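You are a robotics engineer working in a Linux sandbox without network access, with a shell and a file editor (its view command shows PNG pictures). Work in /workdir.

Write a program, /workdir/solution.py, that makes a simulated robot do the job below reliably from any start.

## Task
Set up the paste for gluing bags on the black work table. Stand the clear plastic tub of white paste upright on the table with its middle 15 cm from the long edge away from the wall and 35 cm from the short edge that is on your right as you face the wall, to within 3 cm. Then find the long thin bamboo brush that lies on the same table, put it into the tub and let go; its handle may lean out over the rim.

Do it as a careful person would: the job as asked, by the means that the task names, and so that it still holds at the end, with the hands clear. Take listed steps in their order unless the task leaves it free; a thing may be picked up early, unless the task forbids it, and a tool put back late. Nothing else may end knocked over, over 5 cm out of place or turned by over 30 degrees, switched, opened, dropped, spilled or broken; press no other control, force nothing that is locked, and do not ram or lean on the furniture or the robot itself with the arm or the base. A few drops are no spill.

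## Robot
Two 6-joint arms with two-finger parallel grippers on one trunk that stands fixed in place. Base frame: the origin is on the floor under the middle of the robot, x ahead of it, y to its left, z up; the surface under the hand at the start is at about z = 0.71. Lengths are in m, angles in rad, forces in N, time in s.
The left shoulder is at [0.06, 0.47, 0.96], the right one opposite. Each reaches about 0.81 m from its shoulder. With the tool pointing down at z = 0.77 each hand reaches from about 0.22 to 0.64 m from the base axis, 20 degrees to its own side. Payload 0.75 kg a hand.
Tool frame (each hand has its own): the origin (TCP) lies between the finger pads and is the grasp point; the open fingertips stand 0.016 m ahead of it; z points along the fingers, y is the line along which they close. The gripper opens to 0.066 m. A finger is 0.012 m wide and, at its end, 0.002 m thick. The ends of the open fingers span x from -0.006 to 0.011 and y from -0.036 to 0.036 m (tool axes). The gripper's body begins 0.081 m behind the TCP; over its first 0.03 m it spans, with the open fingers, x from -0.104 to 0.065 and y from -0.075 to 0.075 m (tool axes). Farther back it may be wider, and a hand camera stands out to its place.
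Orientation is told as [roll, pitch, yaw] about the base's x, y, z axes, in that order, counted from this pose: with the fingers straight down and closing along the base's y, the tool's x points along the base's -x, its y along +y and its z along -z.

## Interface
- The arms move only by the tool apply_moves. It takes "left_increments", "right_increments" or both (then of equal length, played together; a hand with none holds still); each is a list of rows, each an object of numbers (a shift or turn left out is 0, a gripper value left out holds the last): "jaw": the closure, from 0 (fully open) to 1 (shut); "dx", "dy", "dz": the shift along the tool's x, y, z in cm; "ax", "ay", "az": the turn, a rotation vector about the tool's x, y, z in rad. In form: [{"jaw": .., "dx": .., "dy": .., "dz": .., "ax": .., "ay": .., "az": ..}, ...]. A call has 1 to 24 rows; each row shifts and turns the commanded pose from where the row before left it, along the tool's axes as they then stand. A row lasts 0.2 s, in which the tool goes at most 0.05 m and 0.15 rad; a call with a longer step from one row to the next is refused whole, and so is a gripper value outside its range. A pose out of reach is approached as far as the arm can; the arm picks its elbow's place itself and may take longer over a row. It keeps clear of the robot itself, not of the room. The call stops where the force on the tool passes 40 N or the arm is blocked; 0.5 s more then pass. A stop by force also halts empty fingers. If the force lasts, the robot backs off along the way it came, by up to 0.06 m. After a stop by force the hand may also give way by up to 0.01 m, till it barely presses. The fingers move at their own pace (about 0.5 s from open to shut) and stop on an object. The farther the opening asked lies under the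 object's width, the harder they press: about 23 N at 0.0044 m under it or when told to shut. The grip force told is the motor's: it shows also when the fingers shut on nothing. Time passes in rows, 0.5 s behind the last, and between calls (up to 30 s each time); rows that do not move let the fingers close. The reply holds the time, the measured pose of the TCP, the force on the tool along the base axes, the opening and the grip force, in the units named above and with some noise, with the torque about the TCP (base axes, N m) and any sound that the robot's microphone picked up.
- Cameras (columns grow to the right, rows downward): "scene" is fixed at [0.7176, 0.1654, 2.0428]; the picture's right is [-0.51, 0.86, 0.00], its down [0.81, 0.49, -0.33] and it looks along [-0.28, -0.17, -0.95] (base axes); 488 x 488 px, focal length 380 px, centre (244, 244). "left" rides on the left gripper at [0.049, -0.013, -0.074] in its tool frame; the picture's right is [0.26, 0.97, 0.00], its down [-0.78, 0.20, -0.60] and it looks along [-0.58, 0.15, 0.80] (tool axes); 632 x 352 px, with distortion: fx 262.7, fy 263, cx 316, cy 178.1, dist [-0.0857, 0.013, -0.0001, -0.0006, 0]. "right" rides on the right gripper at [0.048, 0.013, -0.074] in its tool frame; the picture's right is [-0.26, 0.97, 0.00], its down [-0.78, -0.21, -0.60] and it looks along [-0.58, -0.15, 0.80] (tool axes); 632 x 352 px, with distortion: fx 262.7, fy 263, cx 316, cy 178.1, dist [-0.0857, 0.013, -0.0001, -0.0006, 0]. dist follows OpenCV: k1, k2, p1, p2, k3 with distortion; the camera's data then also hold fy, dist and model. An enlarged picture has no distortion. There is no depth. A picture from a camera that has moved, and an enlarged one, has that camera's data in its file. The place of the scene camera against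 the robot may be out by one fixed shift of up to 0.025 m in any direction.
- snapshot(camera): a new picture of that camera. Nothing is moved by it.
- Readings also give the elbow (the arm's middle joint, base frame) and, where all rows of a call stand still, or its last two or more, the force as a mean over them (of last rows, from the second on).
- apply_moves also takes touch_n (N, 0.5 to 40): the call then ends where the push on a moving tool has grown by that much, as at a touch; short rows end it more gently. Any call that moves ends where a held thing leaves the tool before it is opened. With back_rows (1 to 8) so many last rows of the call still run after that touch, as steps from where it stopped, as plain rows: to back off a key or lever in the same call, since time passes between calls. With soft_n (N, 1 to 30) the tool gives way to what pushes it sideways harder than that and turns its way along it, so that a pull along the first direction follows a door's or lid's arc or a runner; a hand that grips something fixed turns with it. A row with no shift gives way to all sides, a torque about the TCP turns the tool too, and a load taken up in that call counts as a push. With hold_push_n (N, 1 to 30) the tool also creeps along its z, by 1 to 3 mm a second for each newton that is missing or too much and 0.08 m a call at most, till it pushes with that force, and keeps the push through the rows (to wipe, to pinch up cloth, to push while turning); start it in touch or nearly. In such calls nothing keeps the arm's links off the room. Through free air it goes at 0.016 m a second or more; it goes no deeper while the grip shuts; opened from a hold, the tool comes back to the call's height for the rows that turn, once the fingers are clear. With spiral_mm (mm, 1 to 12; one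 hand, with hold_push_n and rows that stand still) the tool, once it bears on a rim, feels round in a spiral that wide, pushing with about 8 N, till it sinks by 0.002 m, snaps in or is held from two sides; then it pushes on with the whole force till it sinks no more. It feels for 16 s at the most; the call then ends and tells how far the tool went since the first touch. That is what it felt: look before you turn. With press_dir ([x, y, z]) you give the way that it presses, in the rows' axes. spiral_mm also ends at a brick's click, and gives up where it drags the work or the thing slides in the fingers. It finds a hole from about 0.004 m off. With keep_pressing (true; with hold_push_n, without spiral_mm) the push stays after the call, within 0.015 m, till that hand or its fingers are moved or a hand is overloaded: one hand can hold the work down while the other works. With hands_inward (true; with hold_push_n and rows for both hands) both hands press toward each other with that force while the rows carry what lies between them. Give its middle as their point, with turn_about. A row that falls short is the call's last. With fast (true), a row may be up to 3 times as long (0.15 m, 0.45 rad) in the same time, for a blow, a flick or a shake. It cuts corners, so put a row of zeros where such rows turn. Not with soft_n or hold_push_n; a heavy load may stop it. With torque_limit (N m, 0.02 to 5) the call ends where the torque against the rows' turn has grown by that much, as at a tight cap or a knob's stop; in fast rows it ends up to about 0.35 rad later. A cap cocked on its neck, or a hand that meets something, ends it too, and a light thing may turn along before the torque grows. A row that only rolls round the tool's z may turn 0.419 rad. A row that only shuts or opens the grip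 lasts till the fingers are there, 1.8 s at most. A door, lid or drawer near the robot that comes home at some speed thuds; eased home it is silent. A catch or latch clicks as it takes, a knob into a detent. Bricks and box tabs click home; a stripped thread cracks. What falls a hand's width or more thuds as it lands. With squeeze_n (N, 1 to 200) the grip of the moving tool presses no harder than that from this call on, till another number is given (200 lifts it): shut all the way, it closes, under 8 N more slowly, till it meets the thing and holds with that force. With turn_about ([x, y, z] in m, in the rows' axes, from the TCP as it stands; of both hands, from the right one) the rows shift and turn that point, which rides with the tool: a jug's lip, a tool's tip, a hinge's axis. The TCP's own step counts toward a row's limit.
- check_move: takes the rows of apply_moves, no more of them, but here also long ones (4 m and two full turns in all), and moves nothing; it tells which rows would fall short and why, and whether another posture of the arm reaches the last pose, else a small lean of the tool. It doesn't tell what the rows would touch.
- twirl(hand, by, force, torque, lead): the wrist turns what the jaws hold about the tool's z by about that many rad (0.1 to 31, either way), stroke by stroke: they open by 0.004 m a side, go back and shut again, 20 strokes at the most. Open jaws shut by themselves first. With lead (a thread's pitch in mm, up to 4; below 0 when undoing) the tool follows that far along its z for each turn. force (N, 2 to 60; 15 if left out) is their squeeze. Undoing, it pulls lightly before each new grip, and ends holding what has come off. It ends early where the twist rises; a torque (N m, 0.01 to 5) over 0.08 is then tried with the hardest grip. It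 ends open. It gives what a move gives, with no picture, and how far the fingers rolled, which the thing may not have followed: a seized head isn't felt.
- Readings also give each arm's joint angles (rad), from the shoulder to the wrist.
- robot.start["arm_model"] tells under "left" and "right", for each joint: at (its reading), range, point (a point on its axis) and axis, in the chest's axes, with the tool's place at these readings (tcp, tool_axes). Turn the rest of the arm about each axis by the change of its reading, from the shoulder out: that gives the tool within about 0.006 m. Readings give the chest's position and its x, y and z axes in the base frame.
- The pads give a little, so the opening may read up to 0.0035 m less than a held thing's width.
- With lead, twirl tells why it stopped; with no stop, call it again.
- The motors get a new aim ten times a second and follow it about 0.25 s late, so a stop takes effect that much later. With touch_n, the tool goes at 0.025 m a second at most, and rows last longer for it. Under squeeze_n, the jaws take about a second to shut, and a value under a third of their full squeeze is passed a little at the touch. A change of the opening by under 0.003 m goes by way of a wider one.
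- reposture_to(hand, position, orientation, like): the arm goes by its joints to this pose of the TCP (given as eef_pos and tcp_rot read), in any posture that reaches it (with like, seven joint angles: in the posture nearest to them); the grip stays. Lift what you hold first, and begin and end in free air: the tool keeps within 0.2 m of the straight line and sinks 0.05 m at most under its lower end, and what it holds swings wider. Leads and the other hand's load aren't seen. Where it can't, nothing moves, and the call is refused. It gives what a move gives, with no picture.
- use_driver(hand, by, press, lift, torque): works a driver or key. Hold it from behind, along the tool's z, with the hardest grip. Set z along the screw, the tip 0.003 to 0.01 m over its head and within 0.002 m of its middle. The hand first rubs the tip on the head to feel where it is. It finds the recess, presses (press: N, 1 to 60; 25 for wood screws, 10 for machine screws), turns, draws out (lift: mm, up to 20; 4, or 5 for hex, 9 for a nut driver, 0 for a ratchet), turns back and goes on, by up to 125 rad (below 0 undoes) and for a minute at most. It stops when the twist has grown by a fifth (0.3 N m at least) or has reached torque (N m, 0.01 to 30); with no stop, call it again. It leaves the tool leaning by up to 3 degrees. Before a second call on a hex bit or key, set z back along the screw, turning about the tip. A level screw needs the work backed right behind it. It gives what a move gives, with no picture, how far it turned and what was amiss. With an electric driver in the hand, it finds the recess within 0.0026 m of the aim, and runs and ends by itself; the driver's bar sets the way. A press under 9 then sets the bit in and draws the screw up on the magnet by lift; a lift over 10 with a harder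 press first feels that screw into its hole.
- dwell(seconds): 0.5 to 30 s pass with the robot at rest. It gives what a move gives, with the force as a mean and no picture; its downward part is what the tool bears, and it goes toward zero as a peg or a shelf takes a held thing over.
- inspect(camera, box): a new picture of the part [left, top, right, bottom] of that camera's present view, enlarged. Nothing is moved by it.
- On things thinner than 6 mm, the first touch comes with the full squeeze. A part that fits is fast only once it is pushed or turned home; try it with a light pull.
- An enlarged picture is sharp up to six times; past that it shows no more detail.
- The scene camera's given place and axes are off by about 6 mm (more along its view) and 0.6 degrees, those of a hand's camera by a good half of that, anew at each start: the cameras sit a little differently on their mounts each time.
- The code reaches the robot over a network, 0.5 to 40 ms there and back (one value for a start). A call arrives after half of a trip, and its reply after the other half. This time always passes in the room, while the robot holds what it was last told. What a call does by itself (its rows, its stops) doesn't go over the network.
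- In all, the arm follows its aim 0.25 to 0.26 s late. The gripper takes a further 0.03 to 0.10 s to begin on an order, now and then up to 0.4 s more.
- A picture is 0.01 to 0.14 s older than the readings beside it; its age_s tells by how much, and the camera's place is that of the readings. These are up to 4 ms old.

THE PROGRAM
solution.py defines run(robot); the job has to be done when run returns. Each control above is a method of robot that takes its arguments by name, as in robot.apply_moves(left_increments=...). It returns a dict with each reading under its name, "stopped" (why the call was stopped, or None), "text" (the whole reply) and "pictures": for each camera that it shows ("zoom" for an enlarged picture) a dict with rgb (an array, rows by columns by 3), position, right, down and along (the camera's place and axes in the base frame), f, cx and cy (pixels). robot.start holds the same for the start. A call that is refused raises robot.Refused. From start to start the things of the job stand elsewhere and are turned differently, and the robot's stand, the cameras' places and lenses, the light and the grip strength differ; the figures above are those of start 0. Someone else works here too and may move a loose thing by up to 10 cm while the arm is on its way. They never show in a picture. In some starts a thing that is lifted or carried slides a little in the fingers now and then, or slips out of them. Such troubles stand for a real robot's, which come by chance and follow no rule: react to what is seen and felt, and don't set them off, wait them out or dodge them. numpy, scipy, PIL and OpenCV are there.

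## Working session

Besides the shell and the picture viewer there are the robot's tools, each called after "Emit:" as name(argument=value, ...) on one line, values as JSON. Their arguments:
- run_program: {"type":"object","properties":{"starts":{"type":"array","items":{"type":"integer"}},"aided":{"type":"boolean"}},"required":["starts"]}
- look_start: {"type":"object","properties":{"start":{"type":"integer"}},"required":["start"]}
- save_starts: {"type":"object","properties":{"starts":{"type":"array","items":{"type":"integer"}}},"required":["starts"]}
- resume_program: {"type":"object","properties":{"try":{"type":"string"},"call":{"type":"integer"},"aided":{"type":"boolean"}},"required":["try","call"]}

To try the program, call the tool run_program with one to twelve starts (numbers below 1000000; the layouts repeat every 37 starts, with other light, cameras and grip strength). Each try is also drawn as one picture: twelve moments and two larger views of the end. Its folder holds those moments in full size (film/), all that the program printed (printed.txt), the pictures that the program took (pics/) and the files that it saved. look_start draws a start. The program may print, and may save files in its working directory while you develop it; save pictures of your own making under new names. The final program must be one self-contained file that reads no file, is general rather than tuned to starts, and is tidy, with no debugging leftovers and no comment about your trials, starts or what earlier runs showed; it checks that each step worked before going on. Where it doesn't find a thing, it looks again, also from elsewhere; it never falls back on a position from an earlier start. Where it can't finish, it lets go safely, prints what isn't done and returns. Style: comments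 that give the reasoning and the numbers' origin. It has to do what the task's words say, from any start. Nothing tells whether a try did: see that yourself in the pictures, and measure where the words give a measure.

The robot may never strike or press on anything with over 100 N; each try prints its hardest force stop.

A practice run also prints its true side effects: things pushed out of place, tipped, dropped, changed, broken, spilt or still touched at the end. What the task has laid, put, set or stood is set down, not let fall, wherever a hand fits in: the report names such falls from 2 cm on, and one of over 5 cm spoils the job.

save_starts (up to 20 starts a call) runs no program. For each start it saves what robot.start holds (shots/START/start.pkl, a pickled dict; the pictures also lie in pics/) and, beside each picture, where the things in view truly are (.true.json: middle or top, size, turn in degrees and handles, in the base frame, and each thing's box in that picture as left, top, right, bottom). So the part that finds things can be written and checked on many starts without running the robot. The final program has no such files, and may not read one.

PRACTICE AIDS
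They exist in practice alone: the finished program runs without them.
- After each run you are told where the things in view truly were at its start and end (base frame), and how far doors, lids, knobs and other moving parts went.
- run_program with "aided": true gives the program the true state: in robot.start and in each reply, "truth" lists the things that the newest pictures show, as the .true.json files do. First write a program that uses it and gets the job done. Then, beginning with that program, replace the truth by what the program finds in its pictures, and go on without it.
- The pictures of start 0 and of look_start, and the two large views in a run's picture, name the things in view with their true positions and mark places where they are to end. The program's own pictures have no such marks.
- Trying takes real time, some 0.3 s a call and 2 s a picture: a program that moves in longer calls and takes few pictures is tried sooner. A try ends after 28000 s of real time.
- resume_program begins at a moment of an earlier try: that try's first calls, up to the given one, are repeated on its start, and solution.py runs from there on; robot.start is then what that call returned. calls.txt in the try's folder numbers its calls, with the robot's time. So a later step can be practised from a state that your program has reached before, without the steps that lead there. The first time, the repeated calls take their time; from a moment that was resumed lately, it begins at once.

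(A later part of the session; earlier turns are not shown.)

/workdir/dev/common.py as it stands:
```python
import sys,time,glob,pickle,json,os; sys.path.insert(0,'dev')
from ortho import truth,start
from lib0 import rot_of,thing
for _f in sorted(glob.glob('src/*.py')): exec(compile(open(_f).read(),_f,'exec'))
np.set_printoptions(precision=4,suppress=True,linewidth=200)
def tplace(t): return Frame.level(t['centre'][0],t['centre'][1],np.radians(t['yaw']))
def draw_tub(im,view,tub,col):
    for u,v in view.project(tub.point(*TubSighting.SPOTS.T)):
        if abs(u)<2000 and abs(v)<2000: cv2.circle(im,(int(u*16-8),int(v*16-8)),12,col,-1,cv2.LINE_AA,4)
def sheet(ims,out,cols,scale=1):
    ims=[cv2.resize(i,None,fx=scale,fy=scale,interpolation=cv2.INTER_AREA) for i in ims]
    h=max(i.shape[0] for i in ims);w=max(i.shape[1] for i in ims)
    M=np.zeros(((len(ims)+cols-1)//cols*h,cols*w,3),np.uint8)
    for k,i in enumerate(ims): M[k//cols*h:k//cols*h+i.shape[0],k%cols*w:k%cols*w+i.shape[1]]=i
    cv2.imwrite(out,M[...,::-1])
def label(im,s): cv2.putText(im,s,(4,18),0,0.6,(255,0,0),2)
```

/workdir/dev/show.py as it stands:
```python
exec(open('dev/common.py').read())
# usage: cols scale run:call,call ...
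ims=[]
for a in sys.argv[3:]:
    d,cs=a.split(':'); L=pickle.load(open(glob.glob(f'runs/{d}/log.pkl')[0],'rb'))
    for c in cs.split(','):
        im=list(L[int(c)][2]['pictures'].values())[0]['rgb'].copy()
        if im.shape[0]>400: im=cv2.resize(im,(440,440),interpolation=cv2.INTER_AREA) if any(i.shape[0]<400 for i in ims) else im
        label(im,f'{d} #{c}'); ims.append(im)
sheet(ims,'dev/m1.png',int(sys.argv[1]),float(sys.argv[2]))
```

```bash
cd /workdir && sed -n '/FAULT tub/,$p' runs/014_start62/trace.txt | grep -vE "inspe|snaps|check"| sed -E 's/\[stops so far[^]]*\]//' | cut -c1-210
```

```text
FAULT tub
#19 apply t=19.8 r [0.3688, -0.1252, 0.7904] o=0.0402 F=[7.8, 7.1, -8.7] | T [0.366, -0.036, 0.745] y-89 t0 z0.71
#20 apply t=20.8 r [0.3721, -0.14, 0.8279] o=0.0402 F=[10.3, 8.8, -6.7]
#21 apply t=21.7 r [0.3706, -0.1412, 0.8285] o=0.0 F=[12.2, 9.5, -5.1]
#22 apply t=23.0 r [0.3855, -0.2043, 0.8298] o=0.0 F=[11.5, 8.1, -7.0]
#23 apply t=24.3 r [0.3857, -0.194, 0.8086] o=0.0 F=[-2.8, -3.3, 5.9]
#24 apply t=25.3 r [0.3817, -0.1917, 0.7913] o=0.0 F=[-9.5, -6.4, 5.6]
#25 apply t=27.2 r [0.3817, -0.1922, 0.7908] o=0.0495 F=[-0.3, -0.4, -0.2]
Looking again: the tub isn't in the right hand.
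#26 apply t=29.0 r [0.3814, -0.2177, 0.8696] o=0.0495 F=[-1.1, 0.3, -9.7]
#27 apply t=31.1 r [0.1214, -0.2203, 1.013] o=0.0655 F=[0.5, 1.0, -8.3]
    survey tub [ 0.3711 -0.0388  0.71  ] -88 off [-57. -18.] brush (array([ 0.5417, -0.2664,  0.7157]), 83, 0)
#32 apply t=34.8 r [0.2802, -0.1164, 0.9129] o=0.0655 F=[-7.6, -8.8, 0.3]
    see_tub [-3. -2.  4.] yaw -1.4 tilt [ 0.8 -3.6] at [ 0.369  -0.0354  0.7142]
#34 apply t=37.1 r [0.3715, -0.1499, 0.825] o=0.0655 F=[-10.4, -6.6, 1.5]
    see_tub [ 2. -2. -1.] yaw 0.9 tilt [-0.5 -3. ] at [ 0.3673 -0.0379  0.7134]
#36 apply t=39.0 r [0.37, -0.1361, 0.7745] o=0.0655 F=[-8.9, -7.5, 5.5]
#37 apply t=39.7 r [0.3696, -0.1321, 0.77] o=0.0655 F=[-8.3, -8.5, 5.9]
    see_tub [ 0.  9. -4.] yaw 0.3 tilt [ 0.3 -0.3] at [ 0.3759 -0.0378  0.7093]
#39 apply t=41.3 r [0.3703, -0.1307, 0.7708] o=0.0055 F=[-6.9, -6.6, 6.4] | T [0.366, -0.035, 0.746] y-89 t0 z0.71
#40 apply t=42.2 r [0.3686, -0.1325, 0.7798] o=0.0047 F=[1.5, 3.2, -8.9] | T [0.365, -0.038, 0.749] y-89 t4 z0.707
#41 apply t=43.1 r [0.3678, -0.1342, 0.789] o=0.0047 F=[9.5, 6.3, -8.8] | T [0.364, -0.04, 0.757] y-89 t5 z0.713
#42 apply t=44.5 r [0.3865, -0.1896, 0.7912] o=0.0047 F=[11.4, 7.5, -10.6] | T [0.382, -0.096, 0.759] y-89 t5 z0.715
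#43 apply t=49.8 r [0.3896, -0.1871, 0.7797] o=0.0047 F=[1.1, -0.4, 5.6] push | T [0.385, -0.093, 0.749] y-88 t4 z0.707
#44 apply t=53.1 r [0.3899, -0.1865, 0.7773] o=0.0047 F=[-2.1, -1.9, 6.2] push | T [0.386, -0.092, 0.748] y-88 t3 z0.708
#45 apply t=55.1 r [0.39, -0.1865, 0.7773] o=0.0495 F=[-2.3, 0.1, 0.0] | T [0.386, -0.093, 0.745] y-88 t0 z0.71
#46 apply t=57.0 r [0.3878, -0.2148, 0.8629] o=0.0495 F=[-1.3, 1.1, -9.0]
#47 apply t=59.1 r [0.1214, -0.2212, 1.0087] o=0.0655 F=[0.4, 1.0, -8.0]
    survey tub [ 0.3889 -0.093   0.71  ] -88 off [0. 2.] brush (array([ 0.5395, -0.263 ,  0.7157]), 83, 0)
#52 apply t=64.1 r [0.5224, -0.3721, 0.8325] o=0.0655 F=[-14.9, -3.0, 0.9]
    see_brush [-4.  2.  0.] yaw -0.5 tilt [-0.9  0.1] at [ 0.5368 -0.2671  0.7157]
#54 apply t=66.4 r [0.5238, -0.2657, 0.765] o=0.0335 F=[-11.8, -5.0, 5.1]
    see_brush [-6. -2.  0.] yaw -0.3 tilt [-0.9  0.1] at [ 0.5378 -0.2733  0.7157]
#56 apply t=67.6 r [0.5362, -0.2569, 0.7389] o=0.0335 F=[-12.1, -5.9, 6.0]
    see_brush [-6. -1.  0.] yaw -0.1 tilt [-0.9  0.1] at [ 0.5389 -0.2734  0.7157]
#58 apply t=70.6 r [0.5389, -0.2545, 0.7309] o=0.0339 F=[-15.2, -7.5, 9.6] push
#59 apply t=71.3 r [0.5396, -0.254, 0.7298] o=0.0199 F=[-8.8, -4.2, 6.2]
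#60 apply t=72.8 r [0.5405, -0.2539, 0.7296] o=0.0203 F=[-11.4, -5.2, 8.7] push
#61 apply t=73.7 r [0.5403, -0.253, 0.729] o=0.0086 F=[-8.6, -4.2, 7.1] | B [0.54, -0.263, 0.715] y82 t7 z0.709
#62 apply t=76.1 r [0.5375, -0.2544, 0.8453] o=0.0 F=[2.8, 1.5, 6.1] STOP stopped in row 9 (right hand): the held thing left the tool; the commanded pose is now the measured one [stopped in row 9 (right hand): 
Looking again: the right arm stopped: stopped in row 9 (right hand): the held thing left the tool; the commanded pose is now the measured one.
#63 apply t=77.4 r [0.5244, -0.2626, 0.8845] o=0.0 F=[14.0, 6.7, -3.9]
#64 apply t=80.3 r [0.1224, -0.2215, 1.008] o=0.0655 F=[0.7, 1.5, -8.0]
    survey tub [ 0.3861 -0.0971  0.71  ] -88 off [-0.  2.] brush (array([ 0.5321, -0.2627,  0.7157]), 85, 0)
#69 apply t=85.5 r [0.5193, -0.3712, 0.8317] o=0.0655 F=[-14.4, -3.1, 0.6]
    see_brush [-1. -0.  0.] yaw -0.6 tilt [-1.1  0.1] at [ 0.5324 -0.2637  0.7157]
#71 apply t=87.8 r [0.5437, -0.2612, 0.7697] o=0.0335 F=[5.6, 1.1, 4.1]
    see_brush [ 5. -2.  0.] yaw 0.5 tilt [-1.1  0.1] at [ 0.5344 -0.2589  0.7157]
#73 apply t=89.0 r [0.5371, -0.2541, 0.7382] o=0.0335 F=[-4.2, -2.1, 5.5]
    see_brush [ 5. -1.  0.] yaw -0.2 tilt [-1.1  0.1] at [ 0.5354 -0.2595  0.7157]
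#75 apply t=92.0 r [0.5372, -0.2537, 0.7323] o=0.0331 F=[-3.7, -3.4, 8.1] push
#76 apply t=92.9 r [0.5369, -0.2527, 0.7313] o=0.0199 F=[-8.4, -4.8, 5.7]
#77 apply t=94.4 r [0.5372, -0.2527, 0.7311] o=0.0195 F=[-3.0, -3.2, 9.9] push
#78 apply t=95.3 r [0.5376, -0.2524, 0.7305] o=0.0086 F=[-0.4, -2.1, 8.0] | B [0.534, -0.259, 0.716] y86 t39 z0.707
#79 apply t=97.5 r [0.5307, -0.2527, 0.8613] o=0.0086 F=[-0.3, -1.5, -7.7] | B [0.526, -0.259, 0.84] y84 t38 z0.81
#80 apply t=99.6 r [0.3977, -0.1225, 0.8746] o=0.0 F=[15.3, 18.4, -1.4] STOP stopped in row 7 (right hand): the held thing left the tool; the commanded pose is now the measured one [stopped in row 7 (right hand
Looking again: the right arm stopped: stopped in row 7 (right hand): the held thing left the tool; the commanded pose is now the measured one.
#81 apply t=101.1 r [0.4008, -0.1086, 0.9361] o=0.0 F=[-6.4, -8.5, -8.0]
#82 apply t=104.5 r [0.123, -0.2225, 1.0234] o=0.0655 F=[3.6, 11.4, 1.5]
    survey tub [ 0.3863 -0.0981  0.71  ] -88 off [-0.  2.] brush (array([ 0.4584, -0.1941,  0.7157]), 85, 0)
#87 apply t=108.8 r [0.2966, -0.1777, 0.921] o=0.0655 F=[-7.8, -6.9, 0.6]
    see_tub [-5.  2.  4.] yaw -1.0 tilt [ 0.1 -3. ] at [ 0.388  -0.0927  0.7141]
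#89 apply t=111.2 r [0.3913, -0.207, 0.8334] o=0.0655 F=[-10.6, -4.4, 3.3]
    see_tub [ 2. -1. -0.] yaw 0.6 tilt [-0.8 -2.5] at [ 0.3871 -0.095   0.7141]
#91 apply t=113.2 r [0.3921, -0.1909, 0.7788] o=0.0655 F=[-9.0, -7.0, 6.4]
#92 apply t=114.0 r [0.3906, -0.1882, 0.7708] o=0.0655 F=[-8.6, -6.0, 6.1]
    see_tub [-0.  7. -7.] yaw 0.0 tilt [-1.3  0.5] at [ 0.3942 -0.0948  0.7066]
#94 apply t=115.6 r [0.3919, -0.1858, 0.7709] o=0.0055 F=[-10.3, -5.6, 4.8] | T [0.387, -0.09, 0.746] y-88 t0 z0.71
#95 apply t=116.5 r [0.3887, -0.1886, 0.7806] o=0.0047 F=[10.8, 7.6, -10.3] | T [0.383, -0.095, 0.75] y-88 t4 z0.707
#96 apply t=117.4 r [0.3881, -0.1902, 0.7916] o=0.0047 F=[6.5, 5.1, -11.3] | T [0.383, -0.096, 0.76] y-88 t4 z0.716
#97 apply t=119.1 r [0.3919, -0.0924, 0.8075] o=0.0047 F=[-11.0, -10.3, 1.5] | T [0.388, 0.003, 0.777] y-89 t3 z0.735
#98 apply t=119.9 r [0.3901, -0.0896, 0.7966] o=0.0047 F=[-10.0, -9.3, 4.6] | T [0.386, 0.006, 0.766] y-89 t4 z0.724
#99 apply t=125.2 r [0.3917, -0.0863, 0.7769] o=0.0047 F=[-8.6, -8.4, 6.2] push | T [0.387, 0.009, 0.748] y-88 t2 z0.708
#100 apply t=129.3 r [0.3924, -0.0853, 0.7764] o=0.0047 F=[-5.2, -5.0, 6.5] push | T [0.388, 0.01, 0.748] y-88 t2 z0.708
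#101 apply t=131.1 r [0.3921, -0.0845, 0.7767] o=0.0503 F=[3.8, 4.1, 0.9] | T [0.388, 0.009, 0.745] y-88 t0 z0.71
#102 apply t=132.8 r [0.3908, -0.1126, 0.8577] o=0.0503 F=[-2.5, -1.4, -8.8]
#103 apply t=135.1 r [0.1214, -0.2189, 1.008] o=0.0659 F=[1.1, 4.6, -5.4]
    survey tub [0.3897 0.0101 0.71  ] -88 off [-103.    3.] brush (array([ 0.4601, -0.1888,  0.7157]), 85, 0)
#108 apply t=140.5 r [0.4453, -0.298, 0.8319] o=0.0659 F=[-12.3, -4.9, 2.3]
    see_brush [-6.  2.  0.] yaw -0.7 tilt [-0.8  0.1] at [ 0.4575 -0.1949  0.7157]
#110 apply t=142.8 r [0.4446, -0.1803, 0.7666] o=0.0339 F=[-10.3, -8.8, 4.7] | B [0.414, -0.207, 0.716] y86 t41 z0.707
Looking again: the brush isn't where it was.
#112 apply t=144.6 r [0.4311, -0.1842, 0.8572] o=0.0339 F=[0.0, 0.1, -8.8] | B [0.385, -0.217, 0.715] y78 t0 z0.709
#113 apply t=147.5 r [0.1216, -0.218, 1.0118] o=0.0659 F=[3.3, 9.6, 0.0]
    survey tub [0.387  0.0039 0.71  ] -88 off [-103.    3.] brush (array([ 0.384 , -0.2223,  0.7157]), 78, 0)
#118 apply t=152.5 r [0.3569, -0.3292, 0.8326] o=0.0659 F=[-8.9, -4.5, 3.4]
    see_brush [-0. -0.  0.] yaw -1.0 tilt [-0.3  0.1] at [ 0.3841 -0.2229  0.7157]
#120 apply t=154.7 r [0.3839, -0.2198, 0.7673] o=0.0339 F=[-7.8, -7.4, 5.3]
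    see_brush [-1. -2.  0.] yaw -0.1 tilt [-0.3  0.1] at [ 0.3855 -0.2247  0.7157]
#122 apply t=155.9 r [0.3882, -0.2129, 0.7404] o=0.0339 F=[-9.5, -6.6, 6.2]
    see_brush [-0. -1.  0.] yaw -0.1 tilt [-0.3  0.1] at [ 0.3868 -0.224   0.7157]
#124 apply t=158.9 r [0.3896, -0.2103, 0.7302] o=0.0339 F=[-4.0, -4.4, 6.8] push
#125 apply t=159.8 r [0.3896, -0.21, 0.7298] o=0.0199 F=[-5.2, -4.1, 6.1]
#126 apply t=161.4 r [0.3898, -0.2099, 0.7286] o=0.0203 F=[-8.4, -8.6, 13.5] push
#127 apply t=162.1 r [0.3886, -0.208, 0.7285] o=0.0086 F=[1.6, 3.4, -0.8] STOP stopped in row 1 (right hand): the force on the tool passed its limit at 40 N (the readings are from after the stop); the commanded
#128 apply t=163.5 r [0.3901, -0.2084, 0.729] o=0.0343 F=[2.7, 1.2, -0.8]  | B [0.386, -0.216, 0.715] y78 t0 z0.709
Looking again: the right arm stopped: stopped in row 1 (right hand): the force on the tool passed its limit at 40 N (the readings are from after the stop); the commanded pose is now the measured one.
#129 apply t=165.8 r [0.3838, -0.2222, 0.8688] o=0.0343 F=[-1.4, 0.1, -8.8] 
#130 apply t=168.5 r [0.122, -0.2222, 1.0132] o=0.0659 F=[1.2, 0.6, -8.1] 
    survey tub [0.3871 0.0033 0.71  ] -88 off [-103.    3.] brush (array([ 0.3854, -0.2217,  0.7157]), 78, 0)
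#135 apply t=173.5 r [0.3597, -0.3296, 0.8381] o=0.0659 F=[-9.6, -5.3, 2.8] 
    see_brush [0. 0. 0.] yaw -1.0 tilt [-0.3  0.1] at [ 0.3851 -0.2212  0.7157]
#137 apply t=175.8 r [0.3853, -0.2205, 0.774] o=0.0339 F=[-7.7, -6.7, 5.7] 
    see_brush [-1. -2.  0.] yaw -0.0 tilt [-0.3  0.1] at [ 0.3866 -0.223   0.7157]
#139 apply t=177.0 r [0.3892, -0.211, 0.7406] o=0.0339 F=[-7.8, -6.5, 6.0] 
    see_brush [-2. -1.  0.] yaw -0.2 tilt [-0.3  0.1] at [ 0.3878 -0.2238  0.7157]
#141 apply t=180.0 r [0.3902, -0.2084, 0.731] o=0.0339 F=[-7.9, -6.0, 6.2] push 
#142 apply t=180.7 r [0.3922, -0.2062, 0.7313] o=0.0199 F=[-2.6, -2.1, 5.0] 
#143 apply t=182.2 r [0.3914, -0.2071, 0.7285] o=0.0203 F=[-5.7, -7.6, 12.3] push 
#144 apply t=183.2 r [0.3912, -0.2052, 0.7284] o=0.0086 F=[-7.0, -3.7, 8.2]  | B [0.387, -0.214, 0.715] y79 t1 z0.71
#145 apply t=185.5 r [0.388, -0.2087, 0.8716] o=0.0086 F=[-0.2, -0.8, -8.8]  | T [0.388, 0.01, 0.745] y-88 t0 z0.71 | B [0.385, -0.219, 0.859] y78 t1 z0.85
#146 apply t=188.5 r [0.4681, -0.3581, 0.8719] o=0.0086 F=[-8.5, -2.3, -0.5]  | B [0.456, -0.356, 0.86] y0 t0 z0.854
#147 apply t=190.4 r [0.4756, -0.3566, 0.7505] o=0.0086 F=[4.4, 0.9, 5.2]  | B [0.463, -0.352, 0.739] y1 t1 z0.73
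#148 apply t=191.2 r [0.4756, -0.3562, 0.7496] o=0.0094 F=[3.4, 1.2, 5.0]  | B [0.463, -0.352, 0.738] y1 t2 z0.728
#149 apply t=192.1 r [0.4709, -0.3598, 0.7296] o=0.0094 F=[-5.5, -0.6, 5.9]  | B [0.458, -0.356, 0.718] y1 t1 z0.711
#150 apply t=192.8 r [0.4721, -0.3605, 0.7282] o=0.0094 F=[-10.8, -2.1, 6.1]  | B [0.46, -0.356, 0.717] y1 t0 z0.71
#151 apply t=194.6 r [0.4724, -0.3603, 0.7282] o=0.0304 F=[5.7, 2.4, -0.1]  | B [0.46, -0.356, 0.715] y1 t0 z0.709
#152 apply t=196.7 r [0.4574, -0.361, 0.8618] o=0.0304 F=[-0.2, -0.9, -8.3] 
#153 apply t=199.2 r [0.123, -0.2207, 1.007] o=0.0659 F=[0.5, 0.5, -8.1] 
    survey tub [0.3867 0.0048 0.71  ] -88 off [-104.    3.] brush (array([ 0.4559, -0.3587,  0.7157]), 1, 0)
#158 apply t=203.7 r [0.2968, -0.0728, 0.9043] o=0.0659 F=[-7.1, -9.5, 0.6] 
    see_tub [-5.  4.  3.] yaw -1.6 tilt [ 0.8 -3.6] at [0.3902 0.0101 0.7133]
#160 apply t=206.1 r [0.3926, -0.1057, 0.8151] o=0.0659 F=[-12.4, -7.8, 3.1] 
    see_tub [ 3.  7. -1.] yaw 1.3 tilt [-0.4 -2.8] at [0.3976 0.007  0.7128]
#162 apply t=208.0 r [0.4004, -0.0911, 0.7736] o=0.0659 F=[-9.4, -9.3, 6.1] 
#163 apply t=208.7 r [0.401, -0.0871, 0.77] o=0.0659 F=[-9.4, -9.0, 5.9] 
    see_tub [-0.  2. -3.] yaw -0.4 tilt [-0.2 -2.2] at [0.3999 0.0073 0.7097]
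#165 apply t=210.3 r [0.4019, -0.0847, 0.7708] o=0.0055 F=[-8.3, -8.5, 3.8]  | T [0.388, 0.012, 0.746] y-88 t0 z0.71
#166 apply t=211.2 r [0.4002, -0.0866, 0.779] o=0.0047 F=[8.6, 7.5, -7.1]  | T [0.389, 0.008, 0.749] y-90 t3 z0.707
#167 apply t=212.2 r [0.3979, -0.0891, 0.7868] o=0.0047 F=[10.7, 10.6, -10.3]  | T [0.385, 0.005, 0.755] y-89 t5 z0.71
#168 apply t=212.9 r [0.399, -0.0889, 0.793] o=0.0047 F=[7.1, 8.2, -8.7]  | T [0.386, 0.005, 0.761] y-89 t5 z0.717
#169 apply t=214.6 r [0.3954, -0.1887, 0.7996] o=0.0035 F=[13.4, 8.1, -7.3]  | T [0.377, -0.092, 0.768] y-88 t1 z0.731
#170 apply t=215.3 r [0.3987, -0.1901, 0.7991] o=0.0035 F=[10.5, 5.9, -6.2]  | T [0.382, -0.093, 0.768] y-88 t0 z0.731
#171 apply t=220.7 r [0.4028, -0.1887, 0.7817] o=0.0035 F=[1.1, 1.3, 4.5] push  | T [0.386, -0.091, 0.751] y-88 t1 z0.714
#172 apply t=225.4 r [0.4031, -0.1887, 0.7758] o=0.0035 F=[-4.3, -2.3, 7.8] push  | T [0.386, -0.091, 0.747] y-88 t1 z0.709
#173 apply t=227.2 r [0.4031, -0.1887, 0.7758] o=0.0503 F=[-2.6, -0.2, 0.6]  | T [0.387, -0.09, 0.745] y-88 t0 z0.71
#174 apply t=229.1 r [0.4002, -0.2161, 0.8621] o=0.0503 F=[-1.7, 0.3, -8.7] 
#175 apply t=231.2 r [0.1215, -0.2216, 1.0081] o=0.0659 F=[0.1, 0.8, -7.3] 
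Not done: the tub isn't at its place, and the brush isn't in it.
```

```bash
cd /workdir && for d in runs/013_start{46,48,49,50,51,52,53,54} runs/014_start{54,55,56,58,59,60,61}; do echo "== $d"; grep -B2 -A1 "FAULT drop" $d/trace.txt | grep -v FAULT | sed -E 's/F=\[[^]]*\]//; s/apply t=[0-9.]+//' | cut -c1-170; done; python3 dev/show.py 3 0.9 014_start56:74,77,79,82
```

```text
== runs/013_start46
#45  r [0.4433, -0.1542, 0.8694] o=0.0085  | B [0.447, -0.143, 0.867] y-97 t50 z0.795
#46  r [0.4645, -0.1775, 0.8845] o=0.0085  | B [0.464, -0.166, 0.882] y-74 t54 z0.807
#47  r [0.4647, -0.1775, 0.8845] o=0.0303  | B [0.464, -0.174, 0.786] y-74 t45 z0.777
== runs/013_start48
#55  r [0.3819, -0.1042, 0.8724] o=0.0083  | B [0.382, -0.085, 0.869] y-90 t27 z0.805
#56  r [0.3612, -0.0781, 0.8705] o=0.0083  | B [0.367, -0.061, 0.868] y-113 t27 z0.804
#57  r [0.3613, -0.0789, 0.8704] o=0.0302  | B [0.362, -0.052, 0.786] y-122 t0 z0.779
== runs/013_start49
#59  r [0.3847, -0.0945, 0.886] o=0.0084  | B [0.386, -0.077, 0.882] y-92 t25 z0.823
#60  r [0.3903, -0.099, 0.8861] o=0.0084  | B [0.391, -0.081, 0.883] y-89 t25 z0.823
#61  r [0.3904, -0.099, 0.8862] o=0.0304  | B [0.391, -0.057, 0.766] y-90 t23 z0.711
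== runs/013_start50
#41  r [0.3985, -0.1242, 0.8907] o=0.0086  | B [0.391, -0.153, 0.88] y89 t13 z0.846
#42  r [0.4153, -0.1143, 0.886] o=0.0086  | B [0.421, -0.141, 0.875] y114 t12 z0.842
#43  r [0.4152, -0.1139, 0.8857] o=0.0304  [heard: thud] | B [0.42, -0.143, 0.766] y115 t23 z0.711
== runs/013_start51
#41  r [0.3824, -0.1016, 0.8874] o=0.0084  | B [0.38, -0.116, 0.882] y82 t28 z0.816
#42  r [0.4043, -0.0936, 0.8887] o=0.0084  | B [0.405, -0.108, 0.883] y93 t29 z0.816
#43  r [0.4052, -0.0936, 0.8887] o=0.0306  | B [0.392, -0.107, 0.786] y93 t135 z0.777
== runs/013_start52
#41  r [0.442, -0.0874, 0.8831] o=0.0083  | B [0.442, -0.071, 0.876] y-92 t25 z0.816
#42  r [0.4636, -0.0583, 0.8837] o=0.0083  | B [0.46, -0.042, 0.876] y-80 t25 z0.816
#43  r [0.4641, -0.0572, 0.8839] o=0.0304  | B [0.456, -0.044, 0.766] y-88 t23 z0.711
== runs/013_start53
#78  r [0.4471, -0.0853, 0.8862] o=0.0084  | B [0.447, -0.066, 0.868] y-92 t43 z0.856
#79  r [0.4343, -0.1069, 0.8708] o=0.0084  | B [0.436, -0.088, 0.853] y-97 t42 z0.842
#80  r [0.4341, -0.1076, 0.8708] o=0.0304  | B [0.435, -0.088, 0.787] y-98 t50 z0.778
== runs/013_start54
#45  r [0.3968, -0.0969, 0.8872] o=0.0085  | B [0.401, -0.119, 0.886] y94 t31 z0.814
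#46  r [0.3843, -0.0804, 0.8877] o=0.0085  | B [0.392, -0.102, 0.886] y103 t32 z0.814
#47  r [0.3853, -0.0797, 0.8875] o=0.0297  | B [0.393, -0.115, 0.786] y103 t0 z0.779
== runs/014_start54
#63  r [0.4005, -0.0939, 0.8852] o=0.0085  | B [0.405, -0.114, 0.884] y95 t31 z0.813
#64  r [0.3818, -0.0633, 0.8851] o=0.0085  | B [0.379, -0.083, 0.883] y74 t31 z0.811
#65  r [0.3809, -0.0621, 0.8855] o=0.0306  | B [0.377, -0.085, 0.786] y75 t0 z0.78
== runs/014_start55
#78  r [0.3965, -0.0998, 0.8909] o=0.0084  | T [0.395, -0.02, 0.791] y-98 t64 z0.682 | B [0.395, -0.08, 0.883] y-87 t24 z0.826
#79  r [0.3785, -0.0875, 0.8775] o=0.0084  | T [0.394, -0.015, 0.791] y-100 t64 z0.681 | B [0.38, -0.069, 0.874] y-103 t35 z0.795
#80  r [0.3773, -0.088, 0.8775] o=0.0305  [heard: thud] | T [0.397, -0.017, 0.79] y-95 t63 z0.684 | B [0.465, -0.094, 0.718] y-144 t36 z0.707
== runs/014_start56
#67  r [0.4518, -0.0919, 0.8877] o=0.0088  | B [0.457, -0.079, 0.89] y-103 t32 z0.817
#68  r [0.4583, -0.0656, 0.8887] o=0.0088  | B [0.466, -0.054, 0.892] y-119 t32 z0.818
#69  r [0.4595, -0.0646, 0.889] o=0.0297  | B [0.466, -0.055, 0.765] y-119 t22 z0.711
== runs/014_start58
#77  r [0.4557, -0.1502, 0.8896] o=0.0084  | B [0.458, -0.181, 0.892] y90 t29 z0.824
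#78  r [0.4278, -0.1528, 0.8764] o=0.0084  | B [0.417, -0.179, 0.88] y57 t31 z0.809
#79  r [0.4269, -0.1532, 0.8767] o=0.0304  | B [0.417, -0.178, 0.766] y58 t23 z0.711
== runs/014_start59
#81  r [0.3994, -0.0833, 0.8856] o=0.0083  | B [0.403, -0.076, 0.883] y-92 t28 z0.817
#82  r [0.4079, -0.1107, 0.8894] o=0.0083  | B [0.404, -0.105, 0.892] y-57 t31 z0.82
#83  r [0.408, -0.1106, 0.8896] o=0.0304  | B [0.406, -0.109, 0.786] y-56 t0 z0.78
== runs/014_start60
#70  r [0.3855, -0.1436, 0.8782] o=0.0084  | B [0.385, -0.122, 0.874] y-89 t25 z0.814
#71  r [0.3781, -0.1193, 0.8911] o=0.0084  | B [0.377, -0.097, 0.887] y-85 t26 z0.825
#72  r [0.3785, -0.1182, 0.8911] o=0.0304  [heard: thud] | B [0.381, -0.098, 0.766] y-85 t23 z0.711
== runs/014_start61
#70  r [0.4012, -0.1053, 0.8879] o=0.0089  | B [0.402, -0.12, 0.881] y89 t31 z0.809
#71  r [0.3875, -0.1247, 0.87] o=0.0089  | B [0.388, -0.139, 0.864] y86 t33 z0.788
#72  r [0.3866, -0.1256, 0.8706] o=0.0296  | B [0.386, -0.145, 0.766] y86 t23 z0.711
```

View /workdir/dev/m1.png

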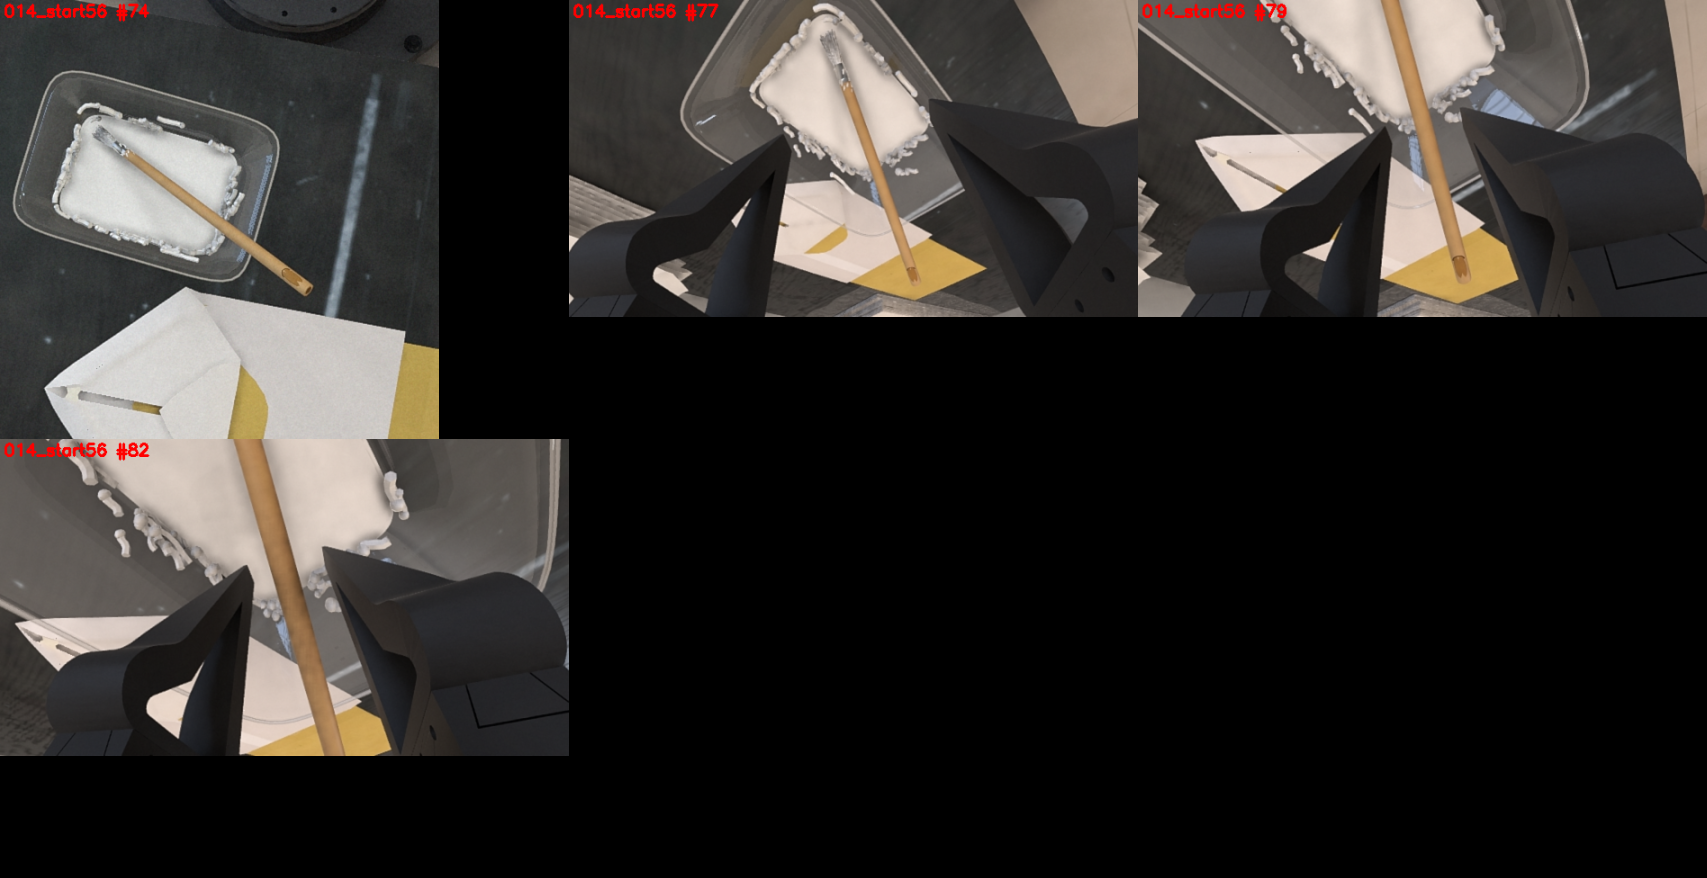

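```bash
cd /workdir && sed -n '/FAULT tub/,/FAULT drop/p' runs/014_start55/trace.txt | grep -vE "inspe|check" | cut -c1-210; cat runs/014_start55/calls.txt | sed -n '70,80p' | cut -c1-200
```

```text
FAULT tub
#20 apply t=21.2 r [0.3448, -0.0962, 0.7988] o=0.0406 F=[11.1, 10.6, -6.8] | T [0.342, -0.004, 0.747] y-88 t2 z0.709
#21 apply t=21.9 r [0.3491, -0.1094, 0.8369] o=0.0403 F=[10.0, 9.7, -6.4] | T [0.342, -0.005, 0.745] y-88 t0 z0.71
#22 apply t=22.9 r [0.3485, -0.1107, 0.8369] o=0.0 F=[7.4, 9.4, -7.6]
#23 apply t=24.6 r [0.3924, -0.2167, 0.8397] o=0.0 F=[11.7, 6.5, -7.2]
#24 apply t=26.0 r [0.3951, -0.2063, 0.8162] o=0.0 F=[3.5, 1.0, 6.0]
#25 apply t=26.9 r [0.3898, -0.2049, 0.7982] o=0.0 F=[-1.7, -1.8, 6.3]
#26 apply t=28.5 r [0.3899, -0.2045, 0.7976] o=0.0501 F=[6.0, 2.4, -0.1]
Looking again: the tub isn't in the right hand.
#27 apply t=30.2 r [0.3898, -0.228, 0.869] o=0.0501 F=[-1.4, 0.4, -9.0]
#28 apply t=32.5 r [0.1203, -0.2205, 1.0131] o=0.0661 F=[2.0, 1.8, -8.8]
#29 snaps scene
    survey tub [ 0.3448 -0.0157  0.71  ] -88 off [-94. -47.] brush (array([ 0.5664, -0.3074,  0.7157]), -76, 0)
#33 apply t=36.3 r [0.2548, -0.0952, 0.9109] o=0.0661 F=[-6.7, -9.7, 0.6]
#34 snaps right
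    see_tub [-2. -0.  5.] yaw -0.0 tilt [ 0.7 -2.9] at [ 0.3444 -0.0133  0.7151]
#35 apply t=38.6 r [0.3501, -0.129, 0.8253] o=0.0661 F=[-10.5, -7.8, 3.2]
#36 snaps right
    see_tub [ 1. -0.  0.] yaw 0.9 tilt [-0.6 -3.3] at [ 0.3439 -0.014   0.7154]
#37 apply t=40.6 r [0.3511, -0.1114, 0.7766] o=0.0661 F=[-8.4, -9.1, 6.1]
#38 apply t=41.5 r [0.3506, -0.1072, 0.7725] o=0.0661 F=[-4.8, -6.1, 5.4]
#39 snaps right
    see_tub [-0. 10. -3.] yaw -0.0 tilt [-0.1 -0.5] at [ 0.3543 -0.0132  0.7119]
#40 apply t=43.0 r [0.3512, -0.1044, 0.7738] o=0.0056 F=[-0.5, -0.5, 5.8] | T [0.343, -0.005, 0.745] y-88 t0 z0.71
#41 apply t=44.0 r [0.3488, -0.1069, 0.7838] o=0.0048 F=[5.6, 8.2, -6.4] | T [0.342, -0.01, 0.75] y-88 t4 z0.707
#42 apply t=44.9 r [0.3482, -0.1105, 0.7893] o=0.0045 F=[8.7, 10.0, -11.2] | T [0.341, -0.014, 0.752] y-88 t6 z0.706
#43 apply t=45.7 r [0.35, -0.1089, 0.796] o=0.0045 F=[12.1, 10.1, -9.0] | T [0.343, -0.012, 0.76] y-88 t5 z0.716
#44 apply t=47.4 r [0.3974, -0.1997, 0.7984] o=0.0045 F=[12.1, 7.9, -10.0] | T [0.391, -0.104, 0.762] y-88 t5 z0.718
#45 apply t=52.7 r [0.4008, -0.1975, 0.7863] o=0.0045 F=[0.3, 0.6, 4.1] push | T [0.393, -0.102, 0.752] y-88 t4 z0.708
#46 apply t=56.9 r [0.4011, -0.1967, 0.7817] o=0.0048 F=[-4.2, -2.4, 6.6] push | T [0.394, -0.1, 0.749] y-88 t3 z0.708
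#47 apply t=59.1 r [0.4012, -0.1953, 0.782] o=0.0498 F=[3.5, 0.8, 0.5] | T [0.394, -0.101, 0.745] y-88 t0 z0.71
#48 apply t=60.8 r [0.3993, -0.2245, 0.8618] o=0.0498 F=[-0.6, 1.2, -9.5]
#49 apply t=63.0 r [0.1226, -0.2209, 1.0089] o=0.0658 F=[0.4, 2.1, -8.6]
#50 snaps scene
    survey tub [ 0.396 -0.11   0.71 ] -88 off [3. 5.] brush (array([ 0.5659, -0.305 ,  0.7157]), -76, 0)
#54 apply t=68.6 r [0.588, -0.4111, 0.8298] o=0.0658 F=[-19.9, -1.9, 1.1]
#55 snaps right
    see_brush [-5.  2.  0.] yaw 0.5 tilt [-3.7 -0.9] at [ 0.5667 -0.3001  0.7157]
#56 apply t=70.9 r [0.5546, -0.3119, 0.7662] o=0.0339 F=[-14.7, -4.7, 5.0] | B [0.561, -0.299, 0.715] y-76 t0 z0.709
#57 snaps right | B [0.556, -0.299, 0.715] y-76 t1 z0.709
    see_brush [ 2. -1.  0.] yaw -0.4 tilt [-3.7 -0.9] at [ 0.5659 -0.3029  0.7157]
#58 apply t=72.1 r [0.5631, -0.3134, 0.7401] o=0.0339 F=[-15.3, -4.3, 5.5] | B [0.476, -0.308, 0.715] y-71 t0 z0.709
#59 apply t=72.8 r [0.5648, -0.3132, 0.7365] o=0.0339 F=[-14.7, -4.9, 6.6]
#60 snaps right
Looking again: the brush isn't where it was.
#61 apply t=75.2 r [0.5487, -0.3141, 0.8549] o=0.0339 F=[-1.1, -1.2, -8.3]
#62 apply t=78.7 r [0.1227, -0.2216, 1.0082] o=0.0658 F=[0.8, 1.3, -9.2]
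#63 snaps scene
    survey tub [ 0.3968 -0.105   0.71  ] -88 off [3. 5.] brush (array([ 0.4791, -0.3121,  0.7157]), -71, 0)
#67 apply t=84.4 r [0.5122, -0.416, 0.8319] o=0.0658 F=[-14.4, -1.4, 0.6]
#68 snaps right
    see_brush [-2.  1.  0.] yaw -0.0 tilt [-3.5 -1.2] at [ 0.4793 -0.3099  0.7157]
#69 apply t=86.7 r [0.4824, -0.3171, 0.7709] o=0.0339 F=[2.7, 1.9, 4.7]
#70 snaps right
    see_brush [-1. -0.  0.] yaw -0.5 tilt [-3.5 -1.2] at [ 0.4788 -0.309   0.7157]
#71 apply t=87.9 r [0.4826, -0.321, 0.7401] o=0.0339 F=[3.3, 1.1, 4.1]
#72 snaps right
    see_brush [0. 1. 0.] yaw 0.0 tilt [-3.5 -1.2] at [ 0.4804 -0.3095  0.7157]
#73 apply t=90.9 r [0.4816, -0.323, 0.7268] o=0.0342 F=[-5.3, -0.7, 9.4] push
#74 apply t=92.3 r [0.4812, -0.3233, 0.7265] o=0.0213 F=[-6.7, -1.1, 12.9]
#75 apply t=93.8 r [0.4809, -0.3234, 0.7266] o=0.021 F=[-0.9, 0.6, 8.0] push
#76 apply t=94.7 r [0.4821, -0.3235, 0.7264] o=0.0084 F=[2.4, 0.7, 5.3] | B [0.479, -0.308, 0.715] y-71 t1 z0.71
#77 apply t=97.1 r [0.4765, -0.3268, 0.8719] o=0.0084 F=[0.2, -0.3, -9.7] | T [0.401, -0.12, 0.776] y-96 t30 z0.687 | B [0.474, -0.313, 0.86] y-71 t2 z0.85
#78 apply t=99.4 r [0.3965, -0.0998, 0.8909] o=0.0084 F=[-11.6, -10.2, 1.0] | T [0.395, -0.02, 0.791] y-98 t64 z0.682 | B [0.395, -0.08, 0.883] y-87 t24 z0.826
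#79 apply t=100.6 r [0.3785, -0.0875, 0.8775] o=0.0084 F=[12.3, 11.6, -1.0] | T [0.394, -0.015, 0.791] y-100 t64 z0.681 | B [0.38, -0.069, 0.874] y-103 t35 z0.795
FAULT drop
70 86.7 s snapshot
71 87.9 s apply_moves
72 87.9 s snapshot
73 90.9 s apply_moves
74 92.3 s apply_moves
75 93.8 s apply_moves
76 94.7 s apply_moves
77 97.1 s apply_moves
78 99.4 s apply_moves
79 100.6 s apply_moves
80 102.8 s apply_moves
```

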